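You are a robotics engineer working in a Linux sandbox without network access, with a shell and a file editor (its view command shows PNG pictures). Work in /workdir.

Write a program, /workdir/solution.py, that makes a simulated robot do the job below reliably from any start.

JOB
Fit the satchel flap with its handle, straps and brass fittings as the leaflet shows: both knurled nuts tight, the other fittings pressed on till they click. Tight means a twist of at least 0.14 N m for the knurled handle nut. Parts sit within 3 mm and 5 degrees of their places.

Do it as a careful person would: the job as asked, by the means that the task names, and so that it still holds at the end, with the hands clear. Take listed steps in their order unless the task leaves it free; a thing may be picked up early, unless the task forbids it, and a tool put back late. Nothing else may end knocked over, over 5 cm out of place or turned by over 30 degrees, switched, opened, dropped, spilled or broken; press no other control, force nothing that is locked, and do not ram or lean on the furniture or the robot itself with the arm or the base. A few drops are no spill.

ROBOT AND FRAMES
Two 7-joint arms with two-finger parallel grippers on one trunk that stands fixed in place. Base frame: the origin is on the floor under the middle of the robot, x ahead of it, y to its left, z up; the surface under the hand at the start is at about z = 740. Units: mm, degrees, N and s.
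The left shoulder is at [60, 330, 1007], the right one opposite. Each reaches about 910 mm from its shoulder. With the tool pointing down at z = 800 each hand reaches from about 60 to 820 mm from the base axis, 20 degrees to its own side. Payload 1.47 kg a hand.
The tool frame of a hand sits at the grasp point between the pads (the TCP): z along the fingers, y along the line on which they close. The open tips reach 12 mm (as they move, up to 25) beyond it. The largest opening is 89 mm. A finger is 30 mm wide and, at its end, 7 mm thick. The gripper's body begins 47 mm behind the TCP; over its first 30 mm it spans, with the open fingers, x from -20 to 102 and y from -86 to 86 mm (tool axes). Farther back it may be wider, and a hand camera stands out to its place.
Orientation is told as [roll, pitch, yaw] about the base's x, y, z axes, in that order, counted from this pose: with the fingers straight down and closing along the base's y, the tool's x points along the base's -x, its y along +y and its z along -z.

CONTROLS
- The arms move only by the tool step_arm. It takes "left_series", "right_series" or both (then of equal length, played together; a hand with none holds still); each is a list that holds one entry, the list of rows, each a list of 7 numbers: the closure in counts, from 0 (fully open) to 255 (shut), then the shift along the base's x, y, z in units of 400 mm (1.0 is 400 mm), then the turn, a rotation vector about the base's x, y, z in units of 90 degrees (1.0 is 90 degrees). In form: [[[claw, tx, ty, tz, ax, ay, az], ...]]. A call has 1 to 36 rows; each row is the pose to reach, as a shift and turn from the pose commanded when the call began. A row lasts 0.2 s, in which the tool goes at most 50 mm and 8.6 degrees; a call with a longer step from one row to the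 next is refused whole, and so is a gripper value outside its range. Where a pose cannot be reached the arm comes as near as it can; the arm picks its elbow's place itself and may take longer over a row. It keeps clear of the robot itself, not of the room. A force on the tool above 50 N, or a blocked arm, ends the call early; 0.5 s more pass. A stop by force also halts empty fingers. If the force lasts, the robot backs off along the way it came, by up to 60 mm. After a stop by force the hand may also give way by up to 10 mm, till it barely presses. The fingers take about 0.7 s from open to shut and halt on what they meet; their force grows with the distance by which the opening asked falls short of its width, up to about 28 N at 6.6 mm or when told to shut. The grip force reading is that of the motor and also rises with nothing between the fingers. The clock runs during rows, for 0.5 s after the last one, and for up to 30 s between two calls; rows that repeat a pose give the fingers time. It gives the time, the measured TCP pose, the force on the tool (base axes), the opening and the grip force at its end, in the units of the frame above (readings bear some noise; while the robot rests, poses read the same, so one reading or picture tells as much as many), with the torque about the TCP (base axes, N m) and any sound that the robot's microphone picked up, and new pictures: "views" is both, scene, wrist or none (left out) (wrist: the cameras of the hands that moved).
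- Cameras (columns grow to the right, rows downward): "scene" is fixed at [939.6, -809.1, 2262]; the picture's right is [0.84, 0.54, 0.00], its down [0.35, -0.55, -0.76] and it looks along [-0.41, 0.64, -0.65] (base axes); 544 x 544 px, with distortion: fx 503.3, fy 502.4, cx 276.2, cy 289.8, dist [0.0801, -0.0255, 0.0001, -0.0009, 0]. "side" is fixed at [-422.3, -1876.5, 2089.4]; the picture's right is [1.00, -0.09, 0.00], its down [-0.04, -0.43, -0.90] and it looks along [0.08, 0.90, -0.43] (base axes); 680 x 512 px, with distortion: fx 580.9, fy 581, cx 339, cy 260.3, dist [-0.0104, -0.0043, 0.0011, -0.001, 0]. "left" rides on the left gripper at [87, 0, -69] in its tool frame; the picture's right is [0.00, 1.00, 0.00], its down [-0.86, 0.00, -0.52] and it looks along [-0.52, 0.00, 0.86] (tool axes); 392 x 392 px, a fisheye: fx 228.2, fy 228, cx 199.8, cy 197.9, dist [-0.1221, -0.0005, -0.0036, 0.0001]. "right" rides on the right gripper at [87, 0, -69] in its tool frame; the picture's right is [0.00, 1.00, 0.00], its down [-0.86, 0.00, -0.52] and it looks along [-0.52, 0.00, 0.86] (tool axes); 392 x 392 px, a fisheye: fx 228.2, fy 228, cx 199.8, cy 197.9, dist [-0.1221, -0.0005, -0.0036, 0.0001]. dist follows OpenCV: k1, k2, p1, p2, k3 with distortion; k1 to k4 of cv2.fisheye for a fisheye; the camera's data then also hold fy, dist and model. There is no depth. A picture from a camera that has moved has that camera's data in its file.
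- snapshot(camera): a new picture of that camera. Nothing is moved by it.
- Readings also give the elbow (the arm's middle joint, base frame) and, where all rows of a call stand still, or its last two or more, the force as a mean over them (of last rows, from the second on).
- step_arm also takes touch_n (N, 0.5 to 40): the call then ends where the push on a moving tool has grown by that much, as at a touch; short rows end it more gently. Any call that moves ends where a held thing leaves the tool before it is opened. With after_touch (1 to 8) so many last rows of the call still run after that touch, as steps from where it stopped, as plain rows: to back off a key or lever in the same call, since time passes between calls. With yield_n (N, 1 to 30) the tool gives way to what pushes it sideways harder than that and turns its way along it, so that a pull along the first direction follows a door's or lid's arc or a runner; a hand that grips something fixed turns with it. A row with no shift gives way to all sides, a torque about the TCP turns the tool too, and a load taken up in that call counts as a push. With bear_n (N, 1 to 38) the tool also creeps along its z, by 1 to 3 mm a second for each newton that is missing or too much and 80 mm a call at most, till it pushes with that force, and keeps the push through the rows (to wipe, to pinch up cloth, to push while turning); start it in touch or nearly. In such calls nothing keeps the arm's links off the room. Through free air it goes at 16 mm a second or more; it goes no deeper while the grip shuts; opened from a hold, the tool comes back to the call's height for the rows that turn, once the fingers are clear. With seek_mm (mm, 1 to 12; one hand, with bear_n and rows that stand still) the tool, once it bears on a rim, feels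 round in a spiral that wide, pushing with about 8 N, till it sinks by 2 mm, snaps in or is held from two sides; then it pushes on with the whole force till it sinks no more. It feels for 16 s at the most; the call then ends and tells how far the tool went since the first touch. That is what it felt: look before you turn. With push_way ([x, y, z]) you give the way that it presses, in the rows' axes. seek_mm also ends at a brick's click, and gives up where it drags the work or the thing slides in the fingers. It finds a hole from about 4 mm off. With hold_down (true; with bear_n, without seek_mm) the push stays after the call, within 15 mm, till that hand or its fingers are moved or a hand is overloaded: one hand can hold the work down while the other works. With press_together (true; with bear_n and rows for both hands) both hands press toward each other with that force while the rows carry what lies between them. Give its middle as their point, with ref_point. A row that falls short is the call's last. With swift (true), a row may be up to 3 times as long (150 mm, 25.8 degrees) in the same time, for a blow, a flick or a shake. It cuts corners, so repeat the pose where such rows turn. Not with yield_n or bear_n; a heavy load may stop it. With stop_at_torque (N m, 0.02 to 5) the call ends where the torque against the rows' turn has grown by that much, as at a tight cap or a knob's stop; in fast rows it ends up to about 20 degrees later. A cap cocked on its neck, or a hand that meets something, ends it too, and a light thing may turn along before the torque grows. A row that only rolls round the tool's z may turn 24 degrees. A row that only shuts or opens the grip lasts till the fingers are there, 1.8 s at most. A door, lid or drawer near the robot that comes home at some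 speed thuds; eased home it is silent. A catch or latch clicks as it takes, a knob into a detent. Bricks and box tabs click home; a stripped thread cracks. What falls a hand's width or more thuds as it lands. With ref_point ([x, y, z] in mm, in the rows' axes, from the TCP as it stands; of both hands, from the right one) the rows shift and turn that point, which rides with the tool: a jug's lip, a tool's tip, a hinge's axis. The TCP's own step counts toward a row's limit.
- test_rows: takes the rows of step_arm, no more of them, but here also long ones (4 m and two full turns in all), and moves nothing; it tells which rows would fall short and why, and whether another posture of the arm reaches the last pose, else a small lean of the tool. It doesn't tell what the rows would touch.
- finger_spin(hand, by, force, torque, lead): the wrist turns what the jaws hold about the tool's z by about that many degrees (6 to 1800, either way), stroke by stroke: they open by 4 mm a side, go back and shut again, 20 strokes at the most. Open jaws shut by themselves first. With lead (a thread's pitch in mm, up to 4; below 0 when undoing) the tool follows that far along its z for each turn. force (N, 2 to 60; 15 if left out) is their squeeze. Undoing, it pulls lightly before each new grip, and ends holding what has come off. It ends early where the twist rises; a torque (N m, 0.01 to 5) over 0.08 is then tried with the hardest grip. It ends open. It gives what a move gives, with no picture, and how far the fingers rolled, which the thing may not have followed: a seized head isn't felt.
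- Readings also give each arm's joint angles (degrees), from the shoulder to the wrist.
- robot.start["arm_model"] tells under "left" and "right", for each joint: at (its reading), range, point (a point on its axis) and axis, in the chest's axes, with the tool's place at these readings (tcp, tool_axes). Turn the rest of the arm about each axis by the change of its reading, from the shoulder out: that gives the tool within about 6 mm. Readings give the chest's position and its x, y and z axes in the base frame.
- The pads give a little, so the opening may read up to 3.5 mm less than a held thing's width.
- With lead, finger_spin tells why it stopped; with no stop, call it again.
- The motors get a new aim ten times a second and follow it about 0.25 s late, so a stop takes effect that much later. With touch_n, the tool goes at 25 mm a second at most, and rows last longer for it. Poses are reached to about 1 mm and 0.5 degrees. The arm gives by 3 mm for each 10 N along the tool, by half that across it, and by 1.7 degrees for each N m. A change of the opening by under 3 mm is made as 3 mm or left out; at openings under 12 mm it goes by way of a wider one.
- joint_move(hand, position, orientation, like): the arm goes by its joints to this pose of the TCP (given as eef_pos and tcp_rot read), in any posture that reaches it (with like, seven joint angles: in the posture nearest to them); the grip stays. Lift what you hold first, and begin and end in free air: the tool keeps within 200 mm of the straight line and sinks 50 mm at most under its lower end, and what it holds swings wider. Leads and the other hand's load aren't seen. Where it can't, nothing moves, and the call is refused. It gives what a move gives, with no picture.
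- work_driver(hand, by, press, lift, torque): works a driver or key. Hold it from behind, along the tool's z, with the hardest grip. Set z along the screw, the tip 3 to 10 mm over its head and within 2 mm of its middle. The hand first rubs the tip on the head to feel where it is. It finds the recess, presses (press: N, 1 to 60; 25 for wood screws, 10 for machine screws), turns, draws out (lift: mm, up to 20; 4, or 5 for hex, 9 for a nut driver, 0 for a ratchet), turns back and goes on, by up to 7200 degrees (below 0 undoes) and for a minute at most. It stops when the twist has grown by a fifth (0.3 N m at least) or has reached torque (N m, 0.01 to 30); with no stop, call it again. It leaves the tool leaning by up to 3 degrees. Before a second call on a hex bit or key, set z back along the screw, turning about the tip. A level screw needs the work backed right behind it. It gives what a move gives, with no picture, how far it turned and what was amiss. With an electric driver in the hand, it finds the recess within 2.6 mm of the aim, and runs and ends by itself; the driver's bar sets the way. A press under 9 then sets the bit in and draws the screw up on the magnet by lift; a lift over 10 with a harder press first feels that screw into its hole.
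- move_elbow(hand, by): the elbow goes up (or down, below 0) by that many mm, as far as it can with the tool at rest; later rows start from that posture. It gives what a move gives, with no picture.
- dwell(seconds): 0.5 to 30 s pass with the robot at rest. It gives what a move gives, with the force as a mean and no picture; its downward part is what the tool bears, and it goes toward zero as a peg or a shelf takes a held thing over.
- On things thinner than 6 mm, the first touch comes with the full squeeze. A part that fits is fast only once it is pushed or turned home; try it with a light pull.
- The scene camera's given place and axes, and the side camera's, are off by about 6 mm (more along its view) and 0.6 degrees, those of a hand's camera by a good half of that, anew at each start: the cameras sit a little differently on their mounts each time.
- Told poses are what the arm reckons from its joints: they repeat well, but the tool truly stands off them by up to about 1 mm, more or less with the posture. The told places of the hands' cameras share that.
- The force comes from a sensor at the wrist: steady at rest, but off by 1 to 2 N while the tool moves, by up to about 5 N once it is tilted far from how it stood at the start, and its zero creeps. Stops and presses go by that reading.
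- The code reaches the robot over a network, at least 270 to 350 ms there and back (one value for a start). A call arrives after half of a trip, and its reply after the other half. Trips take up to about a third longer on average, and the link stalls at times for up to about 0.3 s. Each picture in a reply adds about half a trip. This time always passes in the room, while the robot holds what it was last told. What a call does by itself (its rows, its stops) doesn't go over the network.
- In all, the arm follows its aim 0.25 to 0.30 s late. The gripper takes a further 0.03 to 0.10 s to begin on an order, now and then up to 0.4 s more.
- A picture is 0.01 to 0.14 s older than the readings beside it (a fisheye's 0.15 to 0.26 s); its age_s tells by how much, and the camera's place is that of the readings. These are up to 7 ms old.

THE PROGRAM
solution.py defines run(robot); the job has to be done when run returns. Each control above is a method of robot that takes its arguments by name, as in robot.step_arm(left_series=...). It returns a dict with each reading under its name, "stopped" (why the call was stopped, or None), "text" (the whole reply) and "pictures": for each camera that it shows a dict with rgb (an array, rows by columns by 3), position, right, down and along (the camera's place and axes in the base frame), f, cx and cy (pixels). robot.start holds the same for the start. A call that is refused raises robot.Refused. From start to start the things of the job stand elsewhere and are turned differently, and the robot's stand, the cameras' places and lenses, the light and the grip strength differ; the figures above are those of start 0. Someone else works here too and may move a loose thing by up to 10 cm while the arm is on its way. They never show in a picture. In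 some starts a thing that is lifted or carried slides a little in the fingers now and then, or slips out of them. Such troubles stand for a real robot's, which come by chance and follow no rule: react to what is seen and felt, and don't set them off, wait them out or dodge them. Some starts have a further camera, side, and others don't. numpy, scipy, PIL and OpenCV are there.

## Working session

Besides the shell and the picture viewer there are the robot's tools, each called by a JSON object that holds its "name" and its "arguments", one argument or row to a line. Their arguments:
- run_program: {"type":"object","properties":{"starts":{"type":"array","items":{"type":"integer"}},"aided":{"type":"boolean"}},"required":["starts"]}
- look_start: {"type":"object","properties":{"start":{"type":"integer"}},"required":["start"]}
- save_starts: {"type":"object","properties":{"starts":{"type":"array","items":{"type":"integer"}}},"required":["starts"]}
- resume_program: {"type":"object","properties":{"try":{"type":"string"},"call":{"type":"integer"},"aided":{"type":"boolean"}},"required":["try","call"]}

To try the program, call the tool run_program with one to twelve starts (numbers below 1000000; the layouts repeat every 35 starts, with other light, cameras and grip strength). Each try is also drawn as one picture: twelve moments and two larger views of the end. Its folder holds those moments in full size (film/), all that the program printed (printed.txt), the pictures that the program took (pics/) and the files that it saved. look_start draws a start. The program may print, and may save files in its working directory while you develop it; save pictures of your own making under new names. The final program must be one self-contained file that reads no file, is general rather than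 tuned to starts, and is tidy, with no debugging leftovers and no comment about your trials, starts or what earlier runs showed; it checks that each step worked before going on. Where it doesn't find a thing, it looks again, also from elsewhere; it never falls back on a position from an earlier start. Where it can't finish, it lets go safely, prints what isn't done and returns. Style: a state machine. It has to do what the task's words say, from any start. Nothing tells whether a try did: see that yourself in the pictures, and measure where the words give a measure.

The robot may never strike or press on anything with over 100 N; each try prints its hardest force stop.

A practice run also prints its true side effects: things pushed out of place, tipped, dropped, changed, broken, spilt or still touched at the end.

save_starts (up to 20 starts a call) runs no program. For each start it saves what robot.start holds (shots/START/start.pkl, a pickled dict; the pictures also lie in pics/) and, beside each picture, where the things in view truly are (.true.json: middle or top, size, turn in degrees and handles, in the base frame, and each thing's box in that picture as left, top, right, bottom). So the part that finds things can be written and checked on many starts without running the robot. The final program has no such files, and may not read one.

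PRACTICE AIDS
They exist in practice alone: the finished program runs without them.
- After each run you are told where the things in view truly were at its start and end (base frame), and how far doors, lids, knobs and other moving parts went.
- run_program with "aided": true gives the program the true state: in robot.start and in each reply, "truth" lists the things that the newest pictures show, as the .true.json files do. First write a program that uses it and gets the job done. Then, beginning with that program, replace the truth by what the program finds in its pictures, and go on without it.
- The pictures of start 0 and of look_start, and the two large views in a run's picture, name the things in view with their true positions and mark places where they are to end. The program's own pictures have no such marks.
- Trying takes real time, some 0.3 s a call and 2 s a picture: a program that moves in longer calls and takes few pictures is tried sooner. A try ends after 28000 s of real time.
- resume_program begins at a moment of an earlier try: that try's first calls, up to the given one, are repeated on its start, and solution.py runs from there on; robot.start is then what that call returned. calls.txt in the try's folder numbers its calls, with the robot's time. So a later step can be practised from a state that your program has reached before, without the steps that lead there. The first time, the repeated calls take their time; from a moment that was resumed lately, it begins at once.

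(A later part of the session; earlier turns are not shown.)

```bash
cd /workdir/dev && cat p2_view.py p3_find.py
```

```text
# ---------------------------------------------------------------- pictures

def tip_reach(opening):
    """How far the fingertips stand beyond the TCP."""
    return np.interp(opening, (0, 14, 26, 38, 50, 70, 89), (24.6, 25.0, 24.6, 23.8, 22.2, 18.0, 11.5))


def box_points(box, spacing):
    counts = [int(np.ceil(abs(b - a) / spacing)) + 1 for a, b in box]
    return np.array(list(itertools.product(*(np.linspace(a, b, n) for (a, b), n in zip(box, counts)))))


def finger_boxes(opening):
    """Boxes, in the tool's axes, around the fingertips, the fingers and their links."""
    tip, half = tip_reach(opening), opening / 2
    return [((-x, x), (side * max(half - inner, 0), side * (half + outer)), z) for side in (-1, 1)
            for x, inner, outer, z in ((15, 0, 7.5, (tip - 14, tip)), (15, 0, 15, (tip - 42, tip - 14)),
                                       (19, 2, 38, (-47, tip - 42)))]


def white_balance(rgb):
    """Gains that make the gripper's white body, at the foot of a hand camera's picture, grey."""
    rows, columns = rgb.shape[:2]
    white = np.median(rgb[int(0.91 * rows):int(0.97 * rows), int(0.38 * columns):int(0.64 * columns)], (0, 1))
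    return white.mean() / white


def ramp(value, zero, one):
    return np.clip((value - zero) / (one - zero), 0, 1)


def sample(image, uv, mode=cv2.INTER_LINEAR):
    count = uv.size // 2
    flat = np.zeros((count // 256 + 1, 256, 2), np.float32)
    flat.reshape(-1, 2)[:count] = uv.reshape(-1, 2)
    values = cv2.remap(image, flat, None, mode)
    return values.reshape((-1,) + image.shape[2:])[:count].reshape(uv.shape[:-1] + image.shape[2:])


class View:
    """One picture of a hand camera."""
    ZOOM = 3

    def __init__(self, picture, arm):
        u, _, v = np.linalg.svd(np.array([picture['right'], picture['down'], picture['along']], float))
        self.told_axes, self.told_eye = u @ v, arm.read('eef_pos') + arm.axes @ CAMERA_IN_TOOL
        self.focus = np.array([picture['f'], picture['fy']], np.float32)
        self.middle = np.array([picture['cx'], picture['cy']], np.float32)
        self.dist = [float(k) for k in picture['dist']]
        self.stance = arm.stance
        self.remount(arm.mount)
        self.rgb = (picture['rgb'] * arm.balance).astype(np.float32)
        self.clear = np.zeros(self.rgb.shape[:2], np.uint8)
        cv2.circle(self.clear, tuple(int(c) for c in self.middle), int(0.87 * self.focus[0]), 1, -1)
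        self.clear[int(0.82 * len(self.clear)):] = 0
        for box in finger_boxes(arm.opening):
            self.hide(arm.read('eef_pos') + box_points(box, 10) @ arm.axes.T)
        self.clear = cv2.erode(self.clear, np.ones((3, 3), np.uint8))
        self.colours = colour_maps(self.rgb, self.clear)

    def remount(self, mount):
        """Applies the camera's offset from its told place: a shift and a turn in its own axes."""
        self.eye = self.told_eye + mount[:3] @ self.told_axes
        self.axes = turn(mount[3:]).T @ self.told_axes

    def project(self, points):
        c = (points - self.eye) @ self.axes.T
        r = np.hypot(c[..., 0], c[..., 1]) + 1e-9
        t = np.minimum(np.arctan2(r, c[..., 2]), 1.4)
        t2, k = t * t, self.dist
        scale = t * (1 + t2 * (k[0] + t2 * (k[1] + t2 * (k[2] + t2 * k[3])))) / r
        return c[..., :2] * scale[..., None] * self.focus + self.middle

    def hide(self, points):
        """Leaves out what lies behind the convex body through these points."""
        cv2.fillConvexPoly(self.clear, cv2.convexHull(self.project(points).round().astype(np.int32)), 0)

    def at(self, image, points):
        return sample(image, self.project(points))

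    def sees(self, points):
        return sample(self.clear, self.project(points), cv2.INTER_NEAREST) > 0

    def merit(self, points):
        """How well the picture shows level things at these points."""
        sight = self.eye - points
        return self.sees(points) * np.maximum(unit(sight)[..., 2], 0) ** 3 / np.linalg.norm(sight, axis=-1)

    def across(self, points, tangents):
        """Pixels of points on a line, and the line's normals in the picture."""
        uv = self.project(points)
        return uv, unit(self.project(points + 0.1 * tangents) - uv)[..., ::-1] * (1, -1)

    def edge_strength(self, uv, normals, blur):
        """How strongly the colour changes across the given directions."""
        left, top = np.clip(uv.min((0, 1)).astype(int) - 9, 0, None)
        right, bottom = uv.max((0, 1)).astype(int) + 10
        tone = cv2.GaussianBlur(np.log(self.rgb[top:bottom, left:right] + 25), (0, 0), blur)
        grey = tone.mean(2, keepdims=True)
        tone = cv2.resize(grey + 1.6 * (tone - grey), None, fx=self.ZOOM, fy=self.ZOOM, interpolation=cv2.INTER_LANCZOS4)
        at, gain = (uv - (left, top) + 0.5) * self.ZOOM - 0.5, self.ZOOM * np.hypot(blur, 0.9) / 8
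        slope = sum(sample(cv2.Sobel(tone, -1, 1 - k, k, scale=gain), at) * normals[..., k:k + 1] for k in (0, 1))
        return np.linalg.norm(slope, axis=-1)


def colour_maps(rgb, clear):
    """For each colour, how likely each pixel has it, and a tint that drops by about one where it ends."""
    tone = np.log(cv2.GaussianBlur(rgb, (0, 0), 0.7) + 6)
    warm, gold = tone[..., 0] - tone[..., 1], tone[..., 1] - tone[..., 2]
    light = tone.mean(2) - np.log(np.median(rgb[clear > 0].mean(1)) + 6)
    grey = ramp(np.hypot(warm, gold), 0.4, 0.25)
    redder_than_wood = warm - np.minimum(0.17 + 0.32 * gold, 0.85 * gold)
    tan = np.min([redder_than_wood, 0.5 * gold - 0.25 * warm, 0.4 * (warm - 0.12)], 0)
    tan = cv2.GaussianBlur(tan, (0, 0), 0.8)
    maps = {'brass': (ramp(gold - warm, 0.3, 0.5) * ramp(gold, 0.4, 0.55), (gold - 0.7 * warm) / 0.3),
            'yellow': (ramp(gold, 0.15, 0.5), gold),
            'tan': (ramp(tan, -0.015, 0.015), tan / 0.05),
            'wood': (ramp(warm, 0.06, 0.12) * ramp(gold, 0.2, 0.3) * ramp(gold - warm, 0.45, 0.35), light),
            'red': (ramp(warm - gold, 0.15, 0.3) * ramp(warm, 0.25, 0.4), (warm - gold) / 0.3),
            'dark': (grey * ramp(light, 0.1, -0.15), -light / 0.3),
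            'white': (grey * ramp(light, -0.5, -0.2), tone[..., 2] / 0.4),
            'card': (grey * ramp(light, 0.0, 0.25), -gold / 0.3),
            'mat': (ramp(np.hypot(warm + 0.09, gold + 0.05), 0.22, 0.14), light)}
    return {name: np.dstack(pair).astype(np.float32) for name, pair in maps.items()}


# ---------------------------------------------------------------- finding things

def grid(low, high, spacing, z):
    """Points of a level patch; rows go with x, columns with y."""
    x, y = np.meshgrid(*(np.arange(a, b, spacing) for a, b in zip(low[:2], high[:2])), indexing='ij')
    return np.stack([x, y, np.full(x.shape, z)], -1)


def disc(radius):
    return cv2.getStructuringElement(cv2.MORPH_ELLIPSE, (2 * int(radius) + 1,) * 2)


def top_view(views, colour, points):
    """A colour's map at the points, each from the picture that shows it best; zero where none does."""
    merits = [view.merit(points[::4, ::4]) for view in views]
    best = np.argmax([cv2.erode(merit, np.ones((3, 3), np.uint8)) + 0.01 * merit for merit in merits], 0)
    best = best.repeat(4, 0).repeat(4, 1)[:points.shape[0], :points.shape[1]]
    found = np.zeros(best.shape + (2,), np.float32)
    for k, view in enumerate(views):
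        some = points[best == k]
        found[best == k] = view.at(view.colours[colour], some) * view.sees(some)[:, None]
    return found


def colour_scores(views, shape, poses, stride=1):
    """For each pose, the share of the shape's outline at which its colour ends."""
    merits = np.array([view.merit(poses[:, :3]) for view in views]) + 1e-9
    if shape is LEAFLET:
        merits = np.array([local(poses, view.eye)[:, 0] < 40 for view in views]) * merits ** 0.2
    total, weight, shown = np.zeros((3, len(poses)))
    for view, merit in zip(views, merits):
        for some in np.array_split(np.flatnonzero(merit >= 0.6 * merits.max(0)), 1 + len(poses) // 1000):
            inner, beside, foot = np.moveaxis(carry(poses[some], shape.probes[::stride]), 2, 0)
            near = ((beside - inner) * (view.eye - inner)).sum(-1, keepdims=True) > 0
            inner, outer = view.project(inner), view.project(np.where(near, foot, beside))
            seen = sample(view.clear, inner, cv2.INTER_NEAREST) & sample(view.clear, outer, cv2.INTER_NEAREST)
            inner, outer = (sample(view.colours[shape.colour], uv) for uv in (inner, outer))
            fits = seen * inner[..., 0] * np.clip(inner[..., 1] - outer[..., 1], 0, 1)
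            total[some] += merit[some] * fits.sum(1)
            weight[some] += merit[some] * seen.sum(1)
            shown[some] = np.maximum(shown[some], seen.mean(1))
    return total / (weight + 1e-12) * ramp(shown, 0.1, 0.5)


def spot(views, shape, low, high, z, most, allowed=None, yaws=None):
    """Rough poses within a patch at which the shape's colour and outline show, the best first."""
    points = grid(low, high, shape.grain, z)
    likely, tint = cv2.split(top_view(views, shape.colour, points + shape.probes[0, 0, 2] * UP))
    breadth = np.ptp(shape.corners, axis=0).min()
    stands_out = cv2.morphologyEx(tint, cv2.MORPH_TOPHAT, disc((breadth / 2 + 8) / shape.grain)) > 0.4
    seeds = points[cv2.dilate(np.uint8((likely > 0.35) & stands_out), disc(shape.hollow / shape.grain)) > 0]
    if allowed:
        seeds = seeds[allowed(seeds)]
    if yaws is None:
        last = 360 if shape.tip else 180 if shape.period else 1
        yaws = np.arange(0, last, min(np.degrees(1.5 * shape.grain / shape.radius), 10))
    poses = np.hstack([np.repeat(seeds, len(yaws), 0), np.tile(yaws, len(seeds))[:, None]])
    if not len(poses):
        return []
    if len(poses) > 6000:
        poses = poses[np.argsort(-colour_scores(views, shape, poses, 1 + len(shape.probes) // 12))[:6000]]
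    scores, found = colour_scores(views, shape, poses), []
    poses, scores = poses[scores > 0.2], scores[scores > 0.2]
    while len(poses) and len(found) < most:
        pose = poses[scores.argmax()]
        alike = shape.covers(pose, poses, shape.grain) | (apart(pose, poses) < 0.3 * shape.radius)
        top = alike & (scores > 0.95 * scores.max()) & (np.abs(poses[:, 3] - pose[3]) < 12)
        found.append(poses[top].mean(0))
        poses, scores = poses[~alike], scores[~alike]
    return found


def edge_scores(views, shape, poses, blur, centre):
    """For each pose near the centre one, the mean evidence for the shape's edges."""
    total, count = np.zeros(len(poses)), 0
    for view in views:
        points, tangents = shape.edges(local(centre, view.eye))
        shown = view.sees(carry(centre, points))
        points, tangents = points[shown], carry((0, 0, 0, centre[3]), tangents[shown])
        if shown.any():
            _, normals = view.across(carry(centre, points), tangents)
            strength = view.edge_strength(view.project(carry(poses, points)), normals, blur)
            total, count = total + (strength / (strength + 0.25)).sum(1), count + len(points)
    return total / max(count, 10)


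def fit_edges(views, shape, pose, reach):
    """The pose within reach (x, y, z, yaw, in its own axes) at which the edges fit best, and their score."""
    pose, score = np.array(pose, float), 0.0
    reach = np.array(reach, float) * (1, 1, 1, shape.period > 0)
    step = np.array([1.0, 1.0, 1.0, np.degrees(1.0 / shape.radius)])
    for blur, shrink in ((1.2, 1.0), (0.6, 0.4), (0.6, 0.16), (0.6, 0.06)):
        counts = np.ceil(reach / (step * shrink) - 1e-6).astype(int)
        moves = np.array(list(itertools.product(*(range(-n, n + 1) for n in counts)))) * step * shrink
        poses = np.column_stack([carry(pose, moves[:, :3]), pose[3] + moves[:, 3]])
        scores = edge_scores(views, shape, poses, blur, pose)
        pose, score = poses[scores.argmax()], scores.max()
        reach = np.minimum(reach, 1.2 * step * shrink)
    return pose, score


def best_views(views, point):
    merits = np.array([view.merit(point[:3]) for view in views])
    return [views[k] for k in np.argsort(-merits)[:2] if merits[k] >= 0.7 * merits.max()]


def spill(view, shape, pose):
    """The share of a band around a brass part that is brass too, as it is around a piece of something larger."""
    points, tangents, _, high = shape.rims[0]
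    band = carry(pose, points + 7 * np.cross(tangents, UP) + high / 2 * UP)
    seen = view.sees(band)
    return (shape.colour == 'brass') * view.at(view.colours['brass'], band)[seen, 0].sum() / max(seen.sum(), 1)


def judge(views, shape, pose):
    """A rough pose made exact, with a score for how well colour and edges agree with it."""
    views, options = best_views(views, pose), []
    for flip in (0, 180) if shape.period == 360 else (0,):
        middle = (shape.rims[0][0].max(0) + shape.rims[0][0].min(0)) * (flip > 0)
        start = compose(pose, np.append(middle, flip))
        fitted, edges = fit_edges(views, shape, start, (5, 3, 0, np.degrees(3 / shape.radius)))
        colour = colour_scores(views, shape, fitted[None])[0] ** 0.5 * (1 - 1.3 * spill(views[0], shape, fitted))
        options.append((edges * colour, fitted))
    return max(options, key=lambda option: option[0])


def silhouette_scores(view, shape, poses):
    """For poses near each other, of one yaw: how many more brass pixels than others the part would cover."""
    zoom, centre = 3, poses.mean(0)
    origin, half = view.project(centre[:3]), int(zoom * 2 * (shape.radius + 16))
    pixels = origin + grid((-half, -half), (half + 1, half + 1), 1, 0)[..., 1::-1] / zoom
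    brass = sample(view.clear * (2 * view.colours['yellow'][..., 0] - 1), pixels)
    silhouette = np.zeros_like(brass)
    for points in shape.lumps:
        outline = (view.project(carry(centre, points)) - origin) * zoom + half
        cv2.fillConvexPoly(silhouette, cv2.convexHull(outline.round().astype(np.int32)), zoom ** -2)
    return sample(cv2.filter2D(brass, -1, silhouette), (view.project(poses[:, :3]) - origin) * zoom + half)


def socket_score(view, shape, pose):
    """How much darker than their surroundings the part's sockets are, where the picture should show them."""
    score = 0.0
    for points in shape.sockets:
        points = carry(pose, points)
        facing = unit(np.cross(points[3] - points[0], points[1] - points[0])) @ unit(view.eye - points[0])
        light = np.log(view.at(view.rgb, points).mean(1) + 6)
        score += max(facing, 0) * np.clip(np.sort(light[1:])[1] - light[0] - 0.2, -0.3, 0.5)
    return score


def fit_posture(views, shape, point):
    """The shape and pose, near a point of a mat, that best explain pictures of a brass part from several sides.
    Its bright top makes it look a little higher than it is."""
    height, options = TABLE + 1, []
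    spots = np.vstack([grid(point - 10, point + 10, 0.4, z).reshape(-1, 3) for z in height + np.linspace(-2, 2, 5)])
    for posture in postures(shape):
        for yaw in np.arange(0, posture.period or 1, 5.0):
            poses = np.column_stack([spots, np.full(len(spots), yaw)])
            scores = sum(silhouette_scores(view, posture, poses) for view in views) - 5 * (spots[:, 2] - height) ** 2
            pose = poses[scores.argmax()]
            score = scores.max() + 150 * sum(socket_score(view, posture, pose) for view in views) - 30 * bool(posture.tip)
            options.append((score, posture, np.r_[pose[:2], TABLE, yaw]))
    note('  postures', [(s.tip, round(max(o[0] for o in options if o[1] is s))) for s in postures(shape)])
    return max(options, key=lambda option: option[0])[1:]


def stitches_in(view, flap, reach):
    """Which points of the flap's stitch line show within reach of where they are expected, and their pixels."""
    points, tangents = carry(flap, STITCHES[0] + STITCH_HEIGHT * UP), carry((0, 0, 0, flap[3]), STITCHES[1])
    normals, offsets = np.cross(tangents, UP), np.arange(-reach - 2, reach + 2.01, 0.2)
    patch = (points[:, None, None] + offsets[:, None, None] * normals[:, None, None]
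             + np.linspace(-2, 2, 7)[:, None] * tangents[:, None, None])
    profile = view.at(np.log(view.rgb[..., 1] + 10), patch).mean(-1)
    ridge = profile[:, 10:-10] - np.maximum(profile[:, :-20], profile[:, 20:])
    bulge = profile[:, 10:-10] - (profile[:, :-20] + profile[:, 20:]) / 2
    offsets, peak = offsets[10:-10], ridge.argmax(1)[:, None]
    weights = np.clip(bulge - 0.4 * np.take_along_axis(bulge, peak, 1), 0, None) + 1e-9
    weights *= np.abs(offsets - offsets[peak]) < 1.1
    found = points + normals * (weights @ offsets / weights.sum(1))[:, None]
    shown = view.sees(points) & (unit(view.eye - points)[:, 2] > 0.45)
    return shown & (ridge.max(1) > 0.12) & (np.abs(offsets[peak[:, 0]]) < reach - 0.3), view.project(found)


def fit_stitches(views, flap, doubt, mount=None, reaches=(6, 3, 2)):
    """The flap's pose from its stitch line, starting from one that is off by about doubt (x, y, yaw).
    Given a mount, the camera's mount is fitted too. Also tells how many points of the line agree."""
    start = np.r_[flap[:2], flap[3], () if mount is None else mount]
    spread = np.r_[doubt, () if mount is None else (4, 4, 4, 0.4, 0.4, 0.4)]

    def pose_in(guess):
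        return np.r_[guess[:2], TABLE, guess[2]]

    def misses(guess):
        found = []
        for view, (shown, pixels) in zip(views, sightings):
            if mount is not None:
                view.remount(guess[3:])
            uv, normals = view.across(carry(pose_in(guess), STITCHES[0][shown] + STITCH_HEIGHT * UP),
                                      carry((0, 0, 0, guess[2]), STITCHES[1][shown]))
            found.append(((pixels[shown] - uv) * normals).sum(1))
        return np.concatenate(found)

    guess = start
    for reach in reaches:
        sightings = [stitches_in(view, pose_in(guess), reach) for view in views]
        guess = least_squares(lambda g: np.r_[misses(g), 0.5 * (g - start) / spread], guess,
                              loss='soft_l1', f_scale=0.3, x_scale=spread, max_nfev=25).x
        agreeing = int((np.abs(misses(guess)) < 0.6).sum())
    return pose_in(guess), guess[3:], agreeing
```

```bash
cd /workdir/dev && cat p5_arm.py p6_bench.py
```

```text
# ---------------------------------------------------------------- the arms

class Arm:
    """One arm with its gripper and camera. It keeps track of the pose last commanded."""
    SPAN = 643.0        # greatest distance from the shoulder to the wrist
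    SPRING = 0.2        # how far the hand gives outward for each newton that it presses down with
    SWING = 164.0       # greatest angle between the camera's side and the way out from the shoulder

    def __init__(self, robot, hand):
        self.robot, self.hand, self.reply = robot, hand, robot.start
        self.side = -1 if hand == 'left' else 1
        self.shoulder = np.array(robot.start['chest position']) + (60, -330 * self.side, 0)
        self.hub = np.array([540.0, -200 * self.side, 1030, 15 * self.side, 0, 0])
        self.parking = np.array([520.0, 400, 1030, 9, 0, 0] if hand == 'left' else [330.0, -640, 1060, -49, 0, 0])
        self.closure, self.mount, self.clicks, self.stuck = 0.0, np.zeros(6), 0, False
        self.most_cramp = 80.0      # how much nearer the hand may come than is good for the elbow
        self.balance = white_balance(robot.start['pictures'][hand]['rgb'])
        self.take_stock()

    def read(self, name):
        return np.array(self.reply[f'{self.hand}_{name}'], float)

    @property
    def axes(self):
        return Rotation.from_euler('xyz', self.read('tcp_rot'), degrees=True).as_matrix() * (-1, 1, -1)

    @property
    def stance(self):
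        _, y, z = self.axes.T
        ahead = unit(np.cross(UP, y))
        return self.unwound(np.r_[self.read('eef_pos'), bearing(ahead), np.degrees(np.arcsin([z @ ahead, -y[2]]))])

    @property
    def opening(self):
        return float(self.read('gripper_width'))

    def take_stock(self):
        self.aim, self.aim_axes, self.samples = self.read('eef_pos'), self.axes, 1

    def outward(self, point):
        return bearing(np.asarray(point, float)[..., :3] - self.shoulder)

    def unwound(self, stance):
        """The same stance, its facing counted so that the wrist need not pass its limit."""
        stance = np.array(stance, float)
        stance[..., 3] = self.outward(stance) + wrap(stance[..., 3] - self.outward(stance))
        return stance

    def wrist(self, stances):
        """The wrist's places, counted from the shoulder."""
        return np.asarray(stances)[..., :3] - 247 * tool_axes(stances)[..., 2] - self.shoulder

    def slack(self, stances):
        """By how much the arm could reach farther; below zero where it cannot take the stance."""
        link = self.wrist(stances)
        axial = (link * tool_axes(stances)[..., 2]).sum(-1)
        radial = np.sqrt(np.maximum((link * link).sum(-1) - axial ** 2, 0))
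        return self.SPAN - np.hypot(radial - 76, axial)

    def cramp(self, stances):
        """By how much the hand is nearer than where the elbow begins to stick out behind the robot's flank."""
        link = self.wrist(stances)
        fold = np.interp(-self.side * bearing(link), (-30, 0, 25), (415, 460, 505))
        return np.clip(fold - np.hypot(apart(link, (0, 0)) + 51, link[..., 2] - 293), 0, None)

    def winding(self, stances):
        return np.abs(wrap(stances[..., 3] - self.outward(stances)))

    def bend(self, stances):
        """By what angle the fingers point below the forearm's line. Near zero the wrist swings wildly."""
        link, span = self.wrist(stances), self.SPAN - np.maximum(self.slack(stances), 0)
        dip = 0.21 - np.arcsin(unit(link)[..., 2]) + np.arccos(np.clip((span ** 2 + 30221) / (690 * span), -1, 1))
        below = -heading(bearing(link)) * np.sin(dip)[..., None] - UP * np.cos(dip)[..., None]
        return np.degrees(np.arcsin((tool_axes(stances)[..., 2] * below).sum(-1)))

    def strain(self, stances):
        """How awkward it is for the arm to take the stances from above; NEVER where it cannot."""
        above, bend, winding = drawn_back(stances, 60), self.bend(stances), self.winding(stances)
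        slack, cramp = np.minimum(self.slack(stances) - 3, self.slack(above)), self.cramp(above)
        able = (slack > 1) & (cramp < self.most_cramp) & (winding < self.SWING)
        able &= bend > np.where(np.abs(stances[..., 4:]).max(-1) > 56, 10, -15)
        strain = np.clip(12 - slack, 0, None) + 0.3 * cramp + 1.2 * np.clip(22 - bend, 0, None) + (winding / 80) ** 4
        return np.where(able, strain, NEVER)

    def within_reach(self, stances, spare=1.0, cramp=np.inf, bend=-np.inf):
        """The stances, moved toward the shoulder or away from it as far as it takes to reach them,
        and leaning less where the wrist would be bent by less than given."""
        stances = np.array(stances, float)
        for _ in range(4):
            lean = np.linalg.norm(stances[..., 4:], axis=-1) + 1e-9
            stances[..., 4:] *= np.clip(1 - 0.5 * (bend - self.bend(stances)) / lean, 0, 1)[..., None]
            shift = np.minimum(self.slack(stances) - spare, 0) + np.maximum(self.cramp(stances) - cramp, 0)
            stances[..., :3] += heading(self.outward(stances)) * shift[..., None]
        return stances

    def spread(self, stances, step, swing=8.0):
        """The way through the stances, cut into steps no longer than given."""
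        stances, way = self.unwound(stances), []
        for a, b in zip(stances, stances[1:]):
            count = max(np.linalg.norm((b - a)[:3]) / step, np.linalg.norm((b - a)[3:]) / swing, 1)
            way.append(np.linspace(a, b, int(np.ceil(count)) + 1)[1:])
        return np.vstack(way)

    def rows_to(self, stances):
        return np.hstack([stances[:, :3] - self.aim, rotvec_of(tool_axes(stances) @ self.aim_axes.T)])

    def series(self, rows):
        rows = [[self.closure] + [float(v) for v in np.r_[row[:3] / 400, row[3:] / 90]] for row in rows]
        return {self.hand + '_series': [rows]}

    def send(self, rows, **options):
        """Plays rows of shifts and turns from the commanded pose; tells why they were stopped, if so."""
        self.reply = self.robot.step_arm(**self.series(rows), **options)
        self.aim, self.aim_axes = self.aim + rows[-1][:3], turn(rows[-1][3:]) @ self.aim_axes
        miss = self.read('eef_pos') - self.aim
        if self.reply['stopped'] or 'bear_n' in options or np.linalg.norm(miss) > 4:
            self.take_stock()
        elif np.linalg.norm(self.read('ft_force')) < 2.5 and np.abs(rows[-1]).max() > 1.5:
            self.samples += 1
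            self.aim = self.aim + miss / self.samples
            self.aim_axes = turn(rotvec_of(self.axes @ self.aim_axes.T) / self.samples) @ self.aim_axes
        self.clicks += any(line.startswith('heard') and ('snap' in line or 'click' in line)
                           for line in self.reply['text'].splitlines())
        if 'something outside' in (self.reply['stopped'] or ''):
            self.most_cramp, self.stuck = max(min(self.most_cramp, self.cramp(self.stance)) - 30, 10), True
        if 'left the tool' in (self.reply['stopped'] or ''):
            raise Trouble('the part slipped out of the fingers')
        return self.reply['stopped']

    def follow(self, stances, step=40.0, swing=8.0, rest=0, **options):
        """Goes through the stances; tells why it was stopped on the way, if so."""
        way = self.spread(np.vstack([self.stance, stances]), step, swing)
        way = np.vstack([way] + [way[-1:]] * rest)
        parts = np.array_split(way, int(np.ceil(len(way) / min(170 // swing, 36))))
        for part in parts:
            asked = {name: value for name, value in options.items() if name != 'views' or part is parts[-1]}
            if self.send(self.rows_to(part), **asked):
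                break
        return self.reply['stopped']

    def can_follow(self, stances):
        """Asks the robot whether the way through the stances would get to its end."""
        way = stances[np.linspace(0, len(stances) - 1, 12).round().astype(int)]
        rows = self.rows_to(way)
        for before, rotvec in zip(rows[:, 3:], rows[1:, 3:]):
            rotvec -= 360 * unit(rotvec) * (np.linalg.norm(rotvec - before) > 180)
        verdict = self.robot.test_rows(**self.series(rows))['text']
        note('  TEST', verdict) if 'short' in verdict else 0
        return not re.search(rf'fall short: row [\d, ]*{len(way)} ', verdict)

    def go(self, stances, **options):
        """Goes through the stances, and makes sure that it got there."""
        goal = np.atleast_2d(stances)[-1]
        for way in (stances, goal):
            if self.follow(way, **options):
                raise Trouble(self.reply['stopped'])
            miss = self.stance - self.unwound(goal)
            if np.linalg.norm(miss[:3]) < 2 and np.abs(miss[3:]).max() < 2:
                return
            self.take_stock()
        self.stuck = True
        raise Trouble(f'the {self.hand} arm fell short of its aim')

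    def spin(self, angle, per_row, **options):
        """Turns about the fingers, anticlockwise seen from above; tells why it was stopped, if so."""
        angles = np.linspace(0, angle, int(np.ceil(abs(angle) / per_row)) + 1)[1:, None]
        return self.send(np.hstack([np.zeros((len(angles), 3)), -angles * self.aim_axes[:, 2]]), **options)

    def ask_opening(self, width):
        self.closure = float(np.clip(255 * (1 - width / 89), 0, 255))

    def grip(self, width):
        self.ask_opening(width)
        self.send(np.zeros((1, 6)))

    def bear(self, force, before):
        """Goes from pushing down with one force to another. The arm gives outward under a load,
        so it draws inward by as much."""
        inward = -self.SPRING * (force - before) * heading(self.outward(self.stance))
        self.send(np.tile(np.r_[inward, 0, 0, 0], (5, 1)), bear_n=force, push_way=[0, 0, -1])
        note('  bear', force, self.stance.round(1), self.read('ft_force'), self.clicks)

    def feel_for_hole(self):
        self.send(np.zeros((6, 6)), bear_n=8, seek_mm=4, push_way=[0, 0, -1])

    @property
    def leaning(self):
        """Whether the elbow has wandered from its posture, which leans it away from the robot's flank."""
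        way = self.outward(self.stance)
        swivel = -self.side * (self.read('joint angles')[2] + 0.17 * (self.stance[3] - way) + 0.45 * way)
        return not -28 < swivel < 6

    def straighten(self, stance):
        """Goes by the joints to an upright stance in free air, with the elbow above the hand."""
        way = float(self.outward(stance))
        self.reply = self.robot.joint_move(
            hand=self.hand, position=[float(v) for v in stance[:3]], orientation=[0, 0, float(wrap(stance[3] + 180))],
            like=[self.side * (way - 6), 4, self.side * 6, 102, 0, 74, -self.side * float(wrap(stance[3] - way))])
        self.stuck = False
        self.take_stock()
        if self.reply['stopped']:
            raise Trouble(self.reply['stopped'])

    def view(self):
        """The picture of the last reply, or a new one."""
        if self.hand not in self.reply.get('pictures', {}):
            self.reply = {**self.reply, **self.robot.snapshot(camera=self.hand)}
        return View(self.reply['pictures'][self.hand], self)


# ---------------------------------------------------------------- the bench

class Thing:
    """A loose part, with the pose in which it was last seen or left. A stray one may not lie flat."""

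    def __init__(self, shape, pose, score=1.0):
        self.shape, self.pose, self.score, self.stray = shape, np.array(pose, float), score, False


@functools.cache
def tool_points(opening):
    """Points all over the hand, its camera and the wrist, in the tool's axes."""
    knuckles = 42 + opening / 2
    bulky = [((-20, 20), (-knuckles, knuckles), (-77, -47)), ((-30, 30), (-62, 62), (-150, -60)),
             ((30, 104), (-18, 18), (-90, -50)), ((-50, -30), (-25, 25), (-105, -62))]
    points = [box_points(box, 4 if box[2][0] > -20 else 9) for box in finger_boxes(opening)]
    points += [box_points(box, 14) for box in bulky] + [box_points(((-45, 45), (-45, 45), (-290, -150)), 30)]
    return np.vstack(points)


def underside(shape, margin=0.0):
    return box_points((*zip(shape.corners.min(0) - margin, shape.corners.max(0) + margin), (0, 0)), 4)


class Bench:
    """What stands on the bench, and where."""
    CELL = 2.0
    CLUTTER = 45.0      # height allowed for what is seen but not known
    FLOOR = 20.0        # height that an empty hand allows everywhere for low things that may have been moved
    ON_FLAP = 7.0       # height at which parts that have strayed onto the flap are looked for

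    def __init__(self, flap):
        self.flap, self.leaflets = flap, []
        self.loose, self.fitted, self.suspects, self.homes = [], [], [], []
        self.low, self.high = flap[:2] - (400, 720), flap[:2] + (420, 520)
        self.points = grid(self.low, self.high, self.CELL, TABLE)
        self.slopes = self.clutter = self.inside = np.zeros(self.points.shape[:2], np.float32)
        self.mat = np.zeros(self.points.shape[:2], bool)

    def at(self, chart, points):
        cells = np.rint((points[..., :2] - self.low) / self.CELL).astype(int)
        return chart[np.clip(cells[..., 0], 0, chart.shape[0] - 1), np.clip(cells[..., 1], 0, chart.shape[1] - 1)]

    @property
    def racks(self):
        return [np.r_[home.pose[:2], TABLE, home.pose[3]] for home in self.homes if home.pose[2] > TABLE + 10]

    def pose_of(self, place):
        return compose(self.flap, np.array(place.pose, float))

    def standing(self, without=None):
        """Shapes and poses of all the known things but the leaflets."""
        return ([(FLAP, self.flap)] + [(RACK, pose) for pose in self.racks]
                + [(place.shape, self.pose_of(place)) for place in self.fitted]
                + [(thing.shape, thing.pose) for thing in self.loose if thing is not without])

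    def heights(self, margin, without=None):
        """A chart of heights above the table, everything widened by margin."""
        chart = self.clutter * self.CLUTTER
        tops = [(pose[2] + high - TABLE, carry(pose, level(outline)))
                for shape, pose in self.standing(without) for outline, high in shape.bulk]
        for high, outline in sorted(tops, key=lambda top: top[0]):
            cells = np.rint((outline[:, 1::-1] - self.low[::-1]) / self.CELL * 8).astype(np.int32)
            cv2.fillPoly(chart, [cells], float(high), shift=3)
        return cv2.dilate(chart, disc(margin / self.CELL))

    def headroom(self, chart, stances, in_tool):
        """For each stance, how far points that ride with the tool stay above a chart."""
        points = stances[:, None, :3] + in_tool @ np.swapaxes(tool_axes(stances), 1, 2)
        return (points[..., 2] - TABLE - self.at(chart, points)).min(1)

    def shade(self, view):
        """Leaves the leaflets, and what they hide, out of a picture."""
        across, up = np.linspace(-214, 214, 11), np.linspace(-2, LEAFLET_SIZE[1] + 4, 9)
        for leaflet in self.leaflets:
            face = carry(leaflet, on_leaflet(across[:, None], up))
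            for i, j in np.ndindex(len(across) - 1, len(up) - 1):
                view.hide(face[i:i + 2, j:j + 2].reshape(-1, 3))
        return view

    def find_leaflets(self, views):
        poses = spot(views, LEAFLET, self.flap[:2] + (0, -1000), self.flap[:2] + (340, 250), TABLE, 4,
                     yaws=np.arange(-24, 25, 2.0))
        self.leaflets = [pose for pose in poses if colour_scores(views, LEAFLET, pose[None])[0] > 0.8]
        self.slopes = np.full(self.slopes.shape, -100.0, np.float32)
        for leaflet in self.leaflets:
            depth, across, _ = np.moveaxis(local(leaflet, self.points), -1, 0)
            face = np.minimum((depth + 12) * np.tan(np.radians(LEAFLET_SLOPE)), LEAFLET.height + 10)
            self.slopes = np.maximum(self.slopes, np.where(LEAFLET.covers(leaflet, self.points, 12), face, -100))

    def find_top(self, views):
        """Charts the distance from the bench's front edge, and its bare mats; tells where other things show."""
        wood = top_view(views, 'wood', self.points)[..., 0] > 0.5
        grey, light = cv2.split(top_view(views, 'mat', self.points))
        front = median_filter(wood.argmax(0), 401, mode='reflect')
        self.inside = self.CELL * (np.arange(len(wood))[:, None] - front)
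        self.mat = (grey > 0.5) & (self.inside > 0)
        self.mat &= np.abs(light - np.median(light[self.mat])) < 0.4
        return ~self.mat & ~wood & (self.inside > 8) & np.any([view.sees(self.points) for view in views], 0)

    def unfitted(self, view, colour):
        """A picture without the fitted parts of a colour, which could be taken for loose ones."""
        view = copy.copy(view)
        view.clear = view.clear.copy()
        for place in self.fitted:
            for outline, high in place.shape.bulk if place.shape.colour == colour else ():
                wider = level(outline + 2.5 * unit(outline - outline.mean(0)))
                view.hide(carry(self.pose_of(place), np.vstack([wider, wider + high * UP])))
        return view

    def may_lie(self, shape, points):
        """Whether a part may lie at these points of the table's, the flap's or the racks' height."""
        rise = points[..., 2] - TABLE
        borne = np.where(rise == self.ON_FLAP, FLAP.covers(self.flap, points, 5),
                         ~FLAP.covers(self.flap, points, -5) & ((rise == 0) | (shape in RACKED)))
        return borne & (self.at(self.inside, points) > 0.25 * shape.radius - 9)

    def search(self, views, shape, low, high, most):
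        """Matches for this shape within a patch of the bench, doubtful ones too."""
        views = [self.unfitted(view, shape.colour) for view in views]
        patches = [(low, high, TABLE + rise) for rise in (0, RACK.height)[:1 + (shape in RACKED)]]
        patches.append((np.maximum(low[:2], self.flap[:2] - 180), np.minimum(high[:2], self.flap[:2] + 180),
                        TABLE + self.ON_FLAP))
        found = [judge(views, shape, pose) for patch in patches if (patch[1] - patch[0])[:2].min() > 20
                 for pose in spot(views, shape, *patch, most, functools.partial(self.may_lie, shape))]
        return [Thing(shape, pose, score) for score, pose in found if score > 0.7 * shape.sure]

    def credit(self, views, match):
        """How far a match is to be believed."""
        shape, pose = match.shape, match.pose
        seen = np.any([view.sees(carry(pose, shape.probes[:, 0])) for view in views], 0).mean()
        racked = pose[2] > TABLE + 10 and (not self.racks or any(RACK.covers(rack, pose, 30) for rack in self.racks))
        return match.score * seen + 0.08 * racked - 0.2 * any(apart(pose, suspect) < 25 for suspect in self.suspects)

    def clashes(self, match, without=None):
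        return any(thing.shape.covers(thing.pose, match.pose, 3) for thing in self.loose if thing is not without)

    def candidates(self, views, shape, low, high, most):
        """Matches in all the postures that need a model of their own; a tipped brass part passes for an upright one."""
        return [match for posture in postures(shape)[:1 if shape.lumps else None]
                for match in self.search(views, posture, low, high, most)]

    def recognise(self, view, thing):
        """Takes a part's pose from a picture, where it was or within a hand's breadth; tells whether it showed."""
        before, shape = thing.pose, thing.shape.upright if thing.shape.lumps else thing.shape
        score, pose = judge([self.unfitted(view, shape.colour)], shape, before)
        found = [Thing(shape, pose, score)]
        if score < shape.sure + 0.2 or thing.stray:
            found += self.candidates([view], shape, before - 140, before + 140, 10)
        found = [match for match in found if match.score > shape.sure and not self.clashes(match, thing)]
        note('  seen', [(match.shape.tip, match.pose.round().tolist(), round(match.score, 2)) for match in found[:5]] if len(found) > 1 else '')
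        if found:
            match = max(found, key=functools.partial(self.credit, [view]))
            thing.shape, thing.pose, period = match.shape, match.pose, match.shape.period
            thing.pose[3] = before[3] + (wrap(match.pose[3] - before[3], period) if period else 0)
            thing.stray |= thing.pose[2] == TABLE + self.ON_FLAP
        return bool(found)

    def find_parts(self, views, places):
        """Lists the parts for these places afresh, and charts what else lies about."""
        strange, self.loose = self.find_top(views), []
        for shape in LARGEST_FIRST:
            wanted = sum(place.shape is shape for place in places)
            found = self.candidates(views, shape, self.low + 60, self.high - 60, 3 + 5 * wanted) if wanted else []
            for match in sorted(found, key=functools.partial(self.credit, views), reverse=True):
                if wanted and not self.clashes(match):
                    match.stray = min((apart(match.pose, home.pose) for home in self.homes), default=0) > 8
                    self.loose.append(match)
                    wanted -= 1
        self.homes = self.homes or [Thing(thing.shape, thing.pose) for thing in self.loose]
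        self.clutter = np.zeros_like(self.clutter)
        self.mat |= (self.heights(12) > 0) & (self.inside > 10)
        strange &= (self.heights(16) == 0) & (self.slopes < 0)
        self.clutter = np.float32(cv2.morphologyEx(np.uint8(strange), cv2.MORPH_OPEN, disc(3)))
```

```bash
cd /workdir/dev && cat p7_plan.py
```

```text
# ---------------------------------------------------------------- planning

# How the fingers take a part: side is the tool's facing less the part's yaw, shift how far off its grip.
Grasp = namedtuple('Grasp', 'side pitch shift roll', defaults=(0.0, 0.0, 0.0))
# What an arm does with a part: it brings it to the pose goal. That is its place, or else a spot on a bare mat,
# and then ferry is the grasp in which the part is left there.
Move = namedtuple('Move', 'cost arm grasp goal ferry')


def holding(shape, poses, grasp):
    """The stances in which the fingers hold a part; pitched fingers hold it near their lower corner."""
    poses = np.asarray(poses, float)
    facing, way = poses[..., 3] + shape.grip[3] + grasp.side, 1 if grasp.pitch >= 0 else -1
    behind = way * np.interp(abs(grasp.pitch), (0, 10, 20, 45, 55), (15, 7, 3.5, 0, -1)) - grasp.shift
    pivot = 7.0 if grasp.roll else 0.0
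    corner = carry(poses, shape.grip[:3] + pivot * UP) - behind * heading(facing)
    return stance_for(corner, (-15 * way, 0, tip_reach(shape.width) - pivot), facing, grasp.pitch, grasp.roll)


def tumbles(shape):
    """Pairs of grasps, for taking a tipped part and for leaving it, that turn it by a quarter toward upright."""
    if shape.upright is HANDLE:
        return [(Grasp(side, roll=-12 * way), Grasp(side, roll=66 * way)) for side, way in ((0, 1), (180, -1))]
    if shape.tip == 180:
        return [(Grasp(side, 58), Grasp(side, -32)) for side in shape.sides]
    return [(Grasp(side, 0, 8), Grasp(side, 60)) for side in range(0, 360, shape.period)]


def open_for(shape):
    return round(shape.width + (24 if shape.upright is HANDLE else 12))


def turned(pose, angles):
    return pose + np.outer(angles, (0, 0, 0, 1))


class Planner:
    """Finds grasps and ways for one part, among the things now on the bench. After setbacks it varies its choice."""
    EASY = 30.0     # cost of a stance that is still comfortable
    DETOURS = [np.zeros(6)] + [np.r_[length * heading(way), 0, 0, 0]
                               for length in (45, 100, 170, 250) for way in range(0, 360, 45)]

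    def __init__(self, bench, thing=None, setbacks=0):
        self.bench, self.thing, self.setbacks = bench, thing, setbacks
        self.bare, self.tight, self.wide = (bench.heights(margin, thing) for margin in (0, 2, 8))
        self.taken = cv2.dilate(np.uint8(~bench.mat | (self.wide > 0)), disc(2))

    @property
    def perched(self):
        """Whether the part has strayed onto something or against it, and so may lie aslant."""
        thing = self.thing
        return thing.stray and self.bench.at(self.taken, carry(thing.pose, underside(thing.shape, 4))).any()

    def portraits(self, arm):
        """Stances for looking closely at a stray brass part from three sides; None if that is not to be done."""
        thing, swings = self.thing, np.array([-110, 0, 110])
        stances = stance_for(np.r_[thing.pose[:2], TABLE + 46], (0, 0, 0), arm.outward(thing.pose) + swings, 0, 0)
        fit = thing.stray and thing.shape.lumps and not self.perched and arm.strain(stances).max() < NEVER
        return stances if fit else None

    def propped_side(self, stance):
        """On which side of the fingers the highest thing by a stray strip stands: 1 for right, -1 for left."""
        points = carry(self.thing.pose, underside(self.thing.shape, 8))
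        weights = self.bench.at(self.bare, points) ** 4
        return -1 if weights @ local(stance[:4], points)[:, 1] > 0 else 1

    def cost(self, arm, stances, opening):
        """How awkward the stances are; NEVER for those that the arm cannot take."""
        costs = arm.strain(stances)
        able = costs < NEVER
        tight, wide, leaflets = (self.bench.headroom(chart, stances[able], tool_points(opening))
                                 for chart in (self.tight, self.wide, self.bench.slopes))
        costs[able] += (NEVER * (leaflets < 0) + 15 * np.clip(-tight, 0, 20) + np.clip(-wide, 0, 15)
                        + np.clip(25 - leaflets, 0, None))
        return costs

    def taking(self, grasp):
        """The stances for taking the part where it lies. Around a stray one the fingers go as deep as they can."""
        shape, pose = self.thing.shape, self.thing.pose
        if not self.thing.stray:
            return holding(shape, pose, grasp)
        stances = np.atleast_2d(holding(shape, np.r_[pose[:2], TABLE, pose[3]], grasp))
        room = np.min([self.bench.headroom(self.bare, stances, tool_points(opening))
                       for opening in (round(shape.width) + 3, open_for(shape))], 0)
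        return raised(stances, np.clip(0.5 - room, 0, None)).reshape(np.shape(grasp.side) + (6,))

    def takings(self, arm, grasp):
        """The grasp from each of its sides, with its cost. A stray part is best taken where nothing else
        stands high under the fingers or between them."""
        shape, pose, grasp = self.thing.shape, self.thing.pose, grasp._replace(side=np.atleast_1d(grasp.side))
        stances = self.taking(grasp)
        costs = self.cost(arm, stances, open_for(shape)) + 5 * abs(grasp.shift) / shape.span
        costs += 8 * self.setbacks * np.random.default_rng(self.setbacks + round(abs(grasp.shift))).random(len(costs))
        if self.thing.stray:
            gap = box_points(((-15, 15), (-shape.width / 2, shape.width / 2), (tip_reach(shape.width),) * 2), 2)
            lowest = holding(shape, np.r_[pose[:2], TABLE, pose[3]], grasp)
            under = carry(pose, shape.grip[:3]) + grasp.shift * (shape in LEATHER) * heading(stances[:, 3])
            costs += 3 * np.clip(-self.bench.headroom(self.tight, stances, gap), 0, None)
            costs += 10 * np.clip(stances[:, 2] - lowest[:, 2] - self.bench.at(self.bare, under), 0, None)
        return [(cost, grasp._replace(side=side)) for cost, side in zip(costs, grasp.side)]

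    def move(self, arms, target):
        """What is best done next with the part, or None."""
        if self.thing.shape.tip:
            return self.tumble(arms, target) or self.ferry(arms, target)
        direct, doubtful = self.direct(arms[0], target), self.perched or self.thing.stray and self.thing.shape.lumps
        return direct if direct and not doubtful else self.ferry(arms, target) or direct

    def direct(self, arm, target):
        """The best way to take the part straight to its place, or None."""
        shape, moves = self.thing.shape, []
        goals = turned(target, np.arange(0, 360, shape.period or 15))
        for pitch in (0, 5, 10) if shape in LEATHER else (0, 15, 20) if shape is CAP else (0,):
            for taking, grasp in sorted(self.takings(arm, Grasp(shape.sides, pitch)))[:2]:
                costs = self.cost(arm, holding(shape, goals, grasp), open_for(shape) - 4)
                moves.append(Move(taking + costs.min() + pitch, arm, grasp, goals[costs.argmin()], None))
        best = min(moves, key=lambda move: move.cost)
        return best if best.cost < NEVER else None

    def ferry(self, arms, target):
        """The best way to bring the part to a bare spot within the first arm's reach, or None."""
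        shape = self.thing.shape
        grasps = [Grasp(shape.sides, pitch) for pitch in (0, 10, 20, 28, 35, 42, 49, 55)]
        if shape is HANDLE:
            grasps += [Grasp(shape.sides, roll=roll) for roll in (-28, -18, 18, 28)]
        if self.thing.stray:
            grasps += [Grasp(shape.sides, 0, share * shape.span) for share in np.linspace(-1, 1, 8)]
        return self.first_possible(arms, target, NEVER, [
            (cost + 1.5 * grasp.pitch + 0.5 * abs(grasp.roll) + 12 * rank, rank, grasp, grasp) for rank, arm in enumerate(arms)
            for sides in grasps for cost, grasp in self.takings(arm, sides)])

    def tumble(self, arms, target):
        """The best way to turn a tipped part toward upright and leave it on a bare spot, or None."""
        return self.first_possible(arms, target, 2 * self.EASY, [
            (self.takings(arms[0], grasp)[0][0], 0, grasp, leaving) for grasp, leaving in tumbles(self.thing.shape)])

    def first_possible(self, arms, target, limit, options):
        for cost, rank, grasp, leaving in sorted(options)[:8]:
            goal = self.free_spot(arms[rank], grasp, leaving, arms[0], target) if cost < limit else None
            if goal is not None:
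                return Move(cost, arms[rank], grasp, goal, leaving)
        return None

    def free_spot(self, arm, grasp, leaving, fitter, target):
        """A pose in which arm can leave the part, for fitter to go on with it; or None. It is on a bare mat,
        or else where such a part lay on its rack."""
        bench, shape = self.bench, self.thing.shape
        spots = bench.points[::7, ::7][self.taken[::7, ::7] == 0]
        length, breadth = 18 if leaving == grasp else 30, shape.width / 2 + 16
        fingers = carry(shape.grip, box_points(((-length, length), (-breadth, breadth), (0, 0)), 6))
        footprint, options = np.vstack([underside(shape), fingers]), []
        for yaw in np.arange(0, 360, 20.0):
            poses = np.column_stack([spots, np.full(len(spots), yaw)])
            stances, next_stances = holding(shape, poses, leaving), holding(shape, poses, Grasp(0))
            costs = (apart(poses, self.thing.pose) + 0.3 * arm.winding(stances) + 10 * arm.strain(stances)
                     + 10 * fitter.cramp(raised(next_stances, 60)))
            able = (costs < NEVER) & (arm.slack(stances) > 15) & (fitter.slack(next_stances) > 25)
            able[able] = bench.at(self.taken, carry(poses[able], footprint)).max(1) == 0
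            options += [(costs[k], poses[k]) for k in np.flatnonzero(able)]
        poses = [pose for _, pose in sorted(options, key=lambda option: option[0])][8 * self.setbacks:][:1200:4]
        poses += [pose for home in bench.homes if home.shape is shape in RACKED and not bench.clashes(home, self.thing)
                  for pose in turned(home.pose, (0, 180))]
        later = copy.copy(self)
        for pose in poses:
            later.thing, stance = Thing(shape, pose), raised(holding(shape, pose, leaving), 8 * (leaving != grasp))
            if self.cost(arm, stance[None], open_for(shape))[0] < self.EASY and (
                    leaving != grasp or later.can_go_on(fitter, target)):
                return pose
        return None

    def can_go_on(self, arm, target):
        if self.thing.shape.tip:
            return any(self.takings(arm, grasp)[0][0] < self.EASY for grasp, _ in tumbles(self.thing.shape))
        return self.direct(arm, target) is not None

    def room_under(self, arm, load):
        """How far the hand can sink before its fingers touch, or a load that lay flat."""
        points = tool_points(int(np.ceil(arm.opening)))
        points = points if self.thing.stray else np.vstack([points, load])
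        return self.bench.headroom(self.bare, arm.stance[None], points)[0]

    def stroke(self, arm, target):
        """The widest run of facings, from high to low, through which the fingers can turn a nut."""
        facings = arm.outward(target) + np.arange(150, -151, -5.0)
        stances = holding(NUT, target, Grasp(facings - target[3]))
        free = self.bench.headroom(self.bench.slopes, stances, tool_points(open_for(NUT))) > 4
        runs = np.split(np.arange(len(free)), np.flatnonzero(np.diff(free)) + 1)
        run = max((run for run in runs if free[run[0]]), key=len, default=[0])
        run = run[max(0, len(run) // 2 - 17):][:35]
        return facings[run[0]], facings[run[-1]]

    def route(self, arm, goal, load=None):
        """A way to the goal, or to a stance above it, on which hand and load clear everything. A load, given by
        its points in the tool's axes, goes slowly, low and round things, so that it would not fall far."""
        bench, start, body = self.bench, arm.stance, tool_points(int(np.ceil(arm.opening)))
        if load is None:
            chart, clearance, pace = np.maximum(bench.heights(5), bench.FLOOR), 15, 3
        else:
            chart, shape, body = bench.heights(8, self.thing), self.thing.shape, np.vstack([body, load])
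            clearance, pace = max(4 + shape.radius / 50, 0.65 * (shape.height - shape.grip[2])), 2
        chart = np.maximum(chart, bench.slopes)

        def lifted(way, points):
            return way[:, 2] + np.clip(clearance - bench.headroom(chart, way, points), 0, None)

        def laid_out(detours, points):
            way = np.vstack([start, arm.spread([start, start + detours[0], goal + detours[1], goal], 10, 2.6)])
            way = arm.within_reach(way, **limits)
            for _ in range(2):
                way[:, 2] = maximum_filter1d(lifted(way, points), 7)
                way = arm.within_reach(way, **limits)
            return way

        def effort(detours):
            way = laid_out(detours, body[::5])
            total = len(way) + np.abs(np.diff(np.r_[start[2], way[:, 2], goal[2]])).sum() / 5
            if load is not None:
                middles = way[:, :3] + tool_axes(way) @ load.mean(0)
                total += (((middles[:, 2] - TABLE - self.thing.shape.height / 2) / 10) ** 2).sum()
                total += np.clip(20 + self.thing.shape.radius / 3 - bench.at(bench.inside, middles), 0, None).sum()
            return total

        end = arm.within_reach(np.r_[goal[:2], lifted(goal[None], body), goal[3:]])
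        limits = {'cramp': max(arm.cramp(start), arm.cramp(end)), 'bend': min(arm.bend(start), arm.bend(end), 25) - 5}
        detours = (self.DETOURS[0],) * 2
        if load is not None or laid_out(detours, body)[:, 2].max() > max(start[2], end[2]) + 40:
            detours = min(zip(self.DETOURS, self.DETOURS), key=effort)
            detours = min(itertools.product(detours[:1], self.DETOURS), key=effort)
            detours = min(itertools.product(self.DETOURS, detours[1:]), key=effort)
        way = laid_out(detours, body)
        return np.vstack([way[:1], way[:1], way[pace::pace], way[-1:], end])
```

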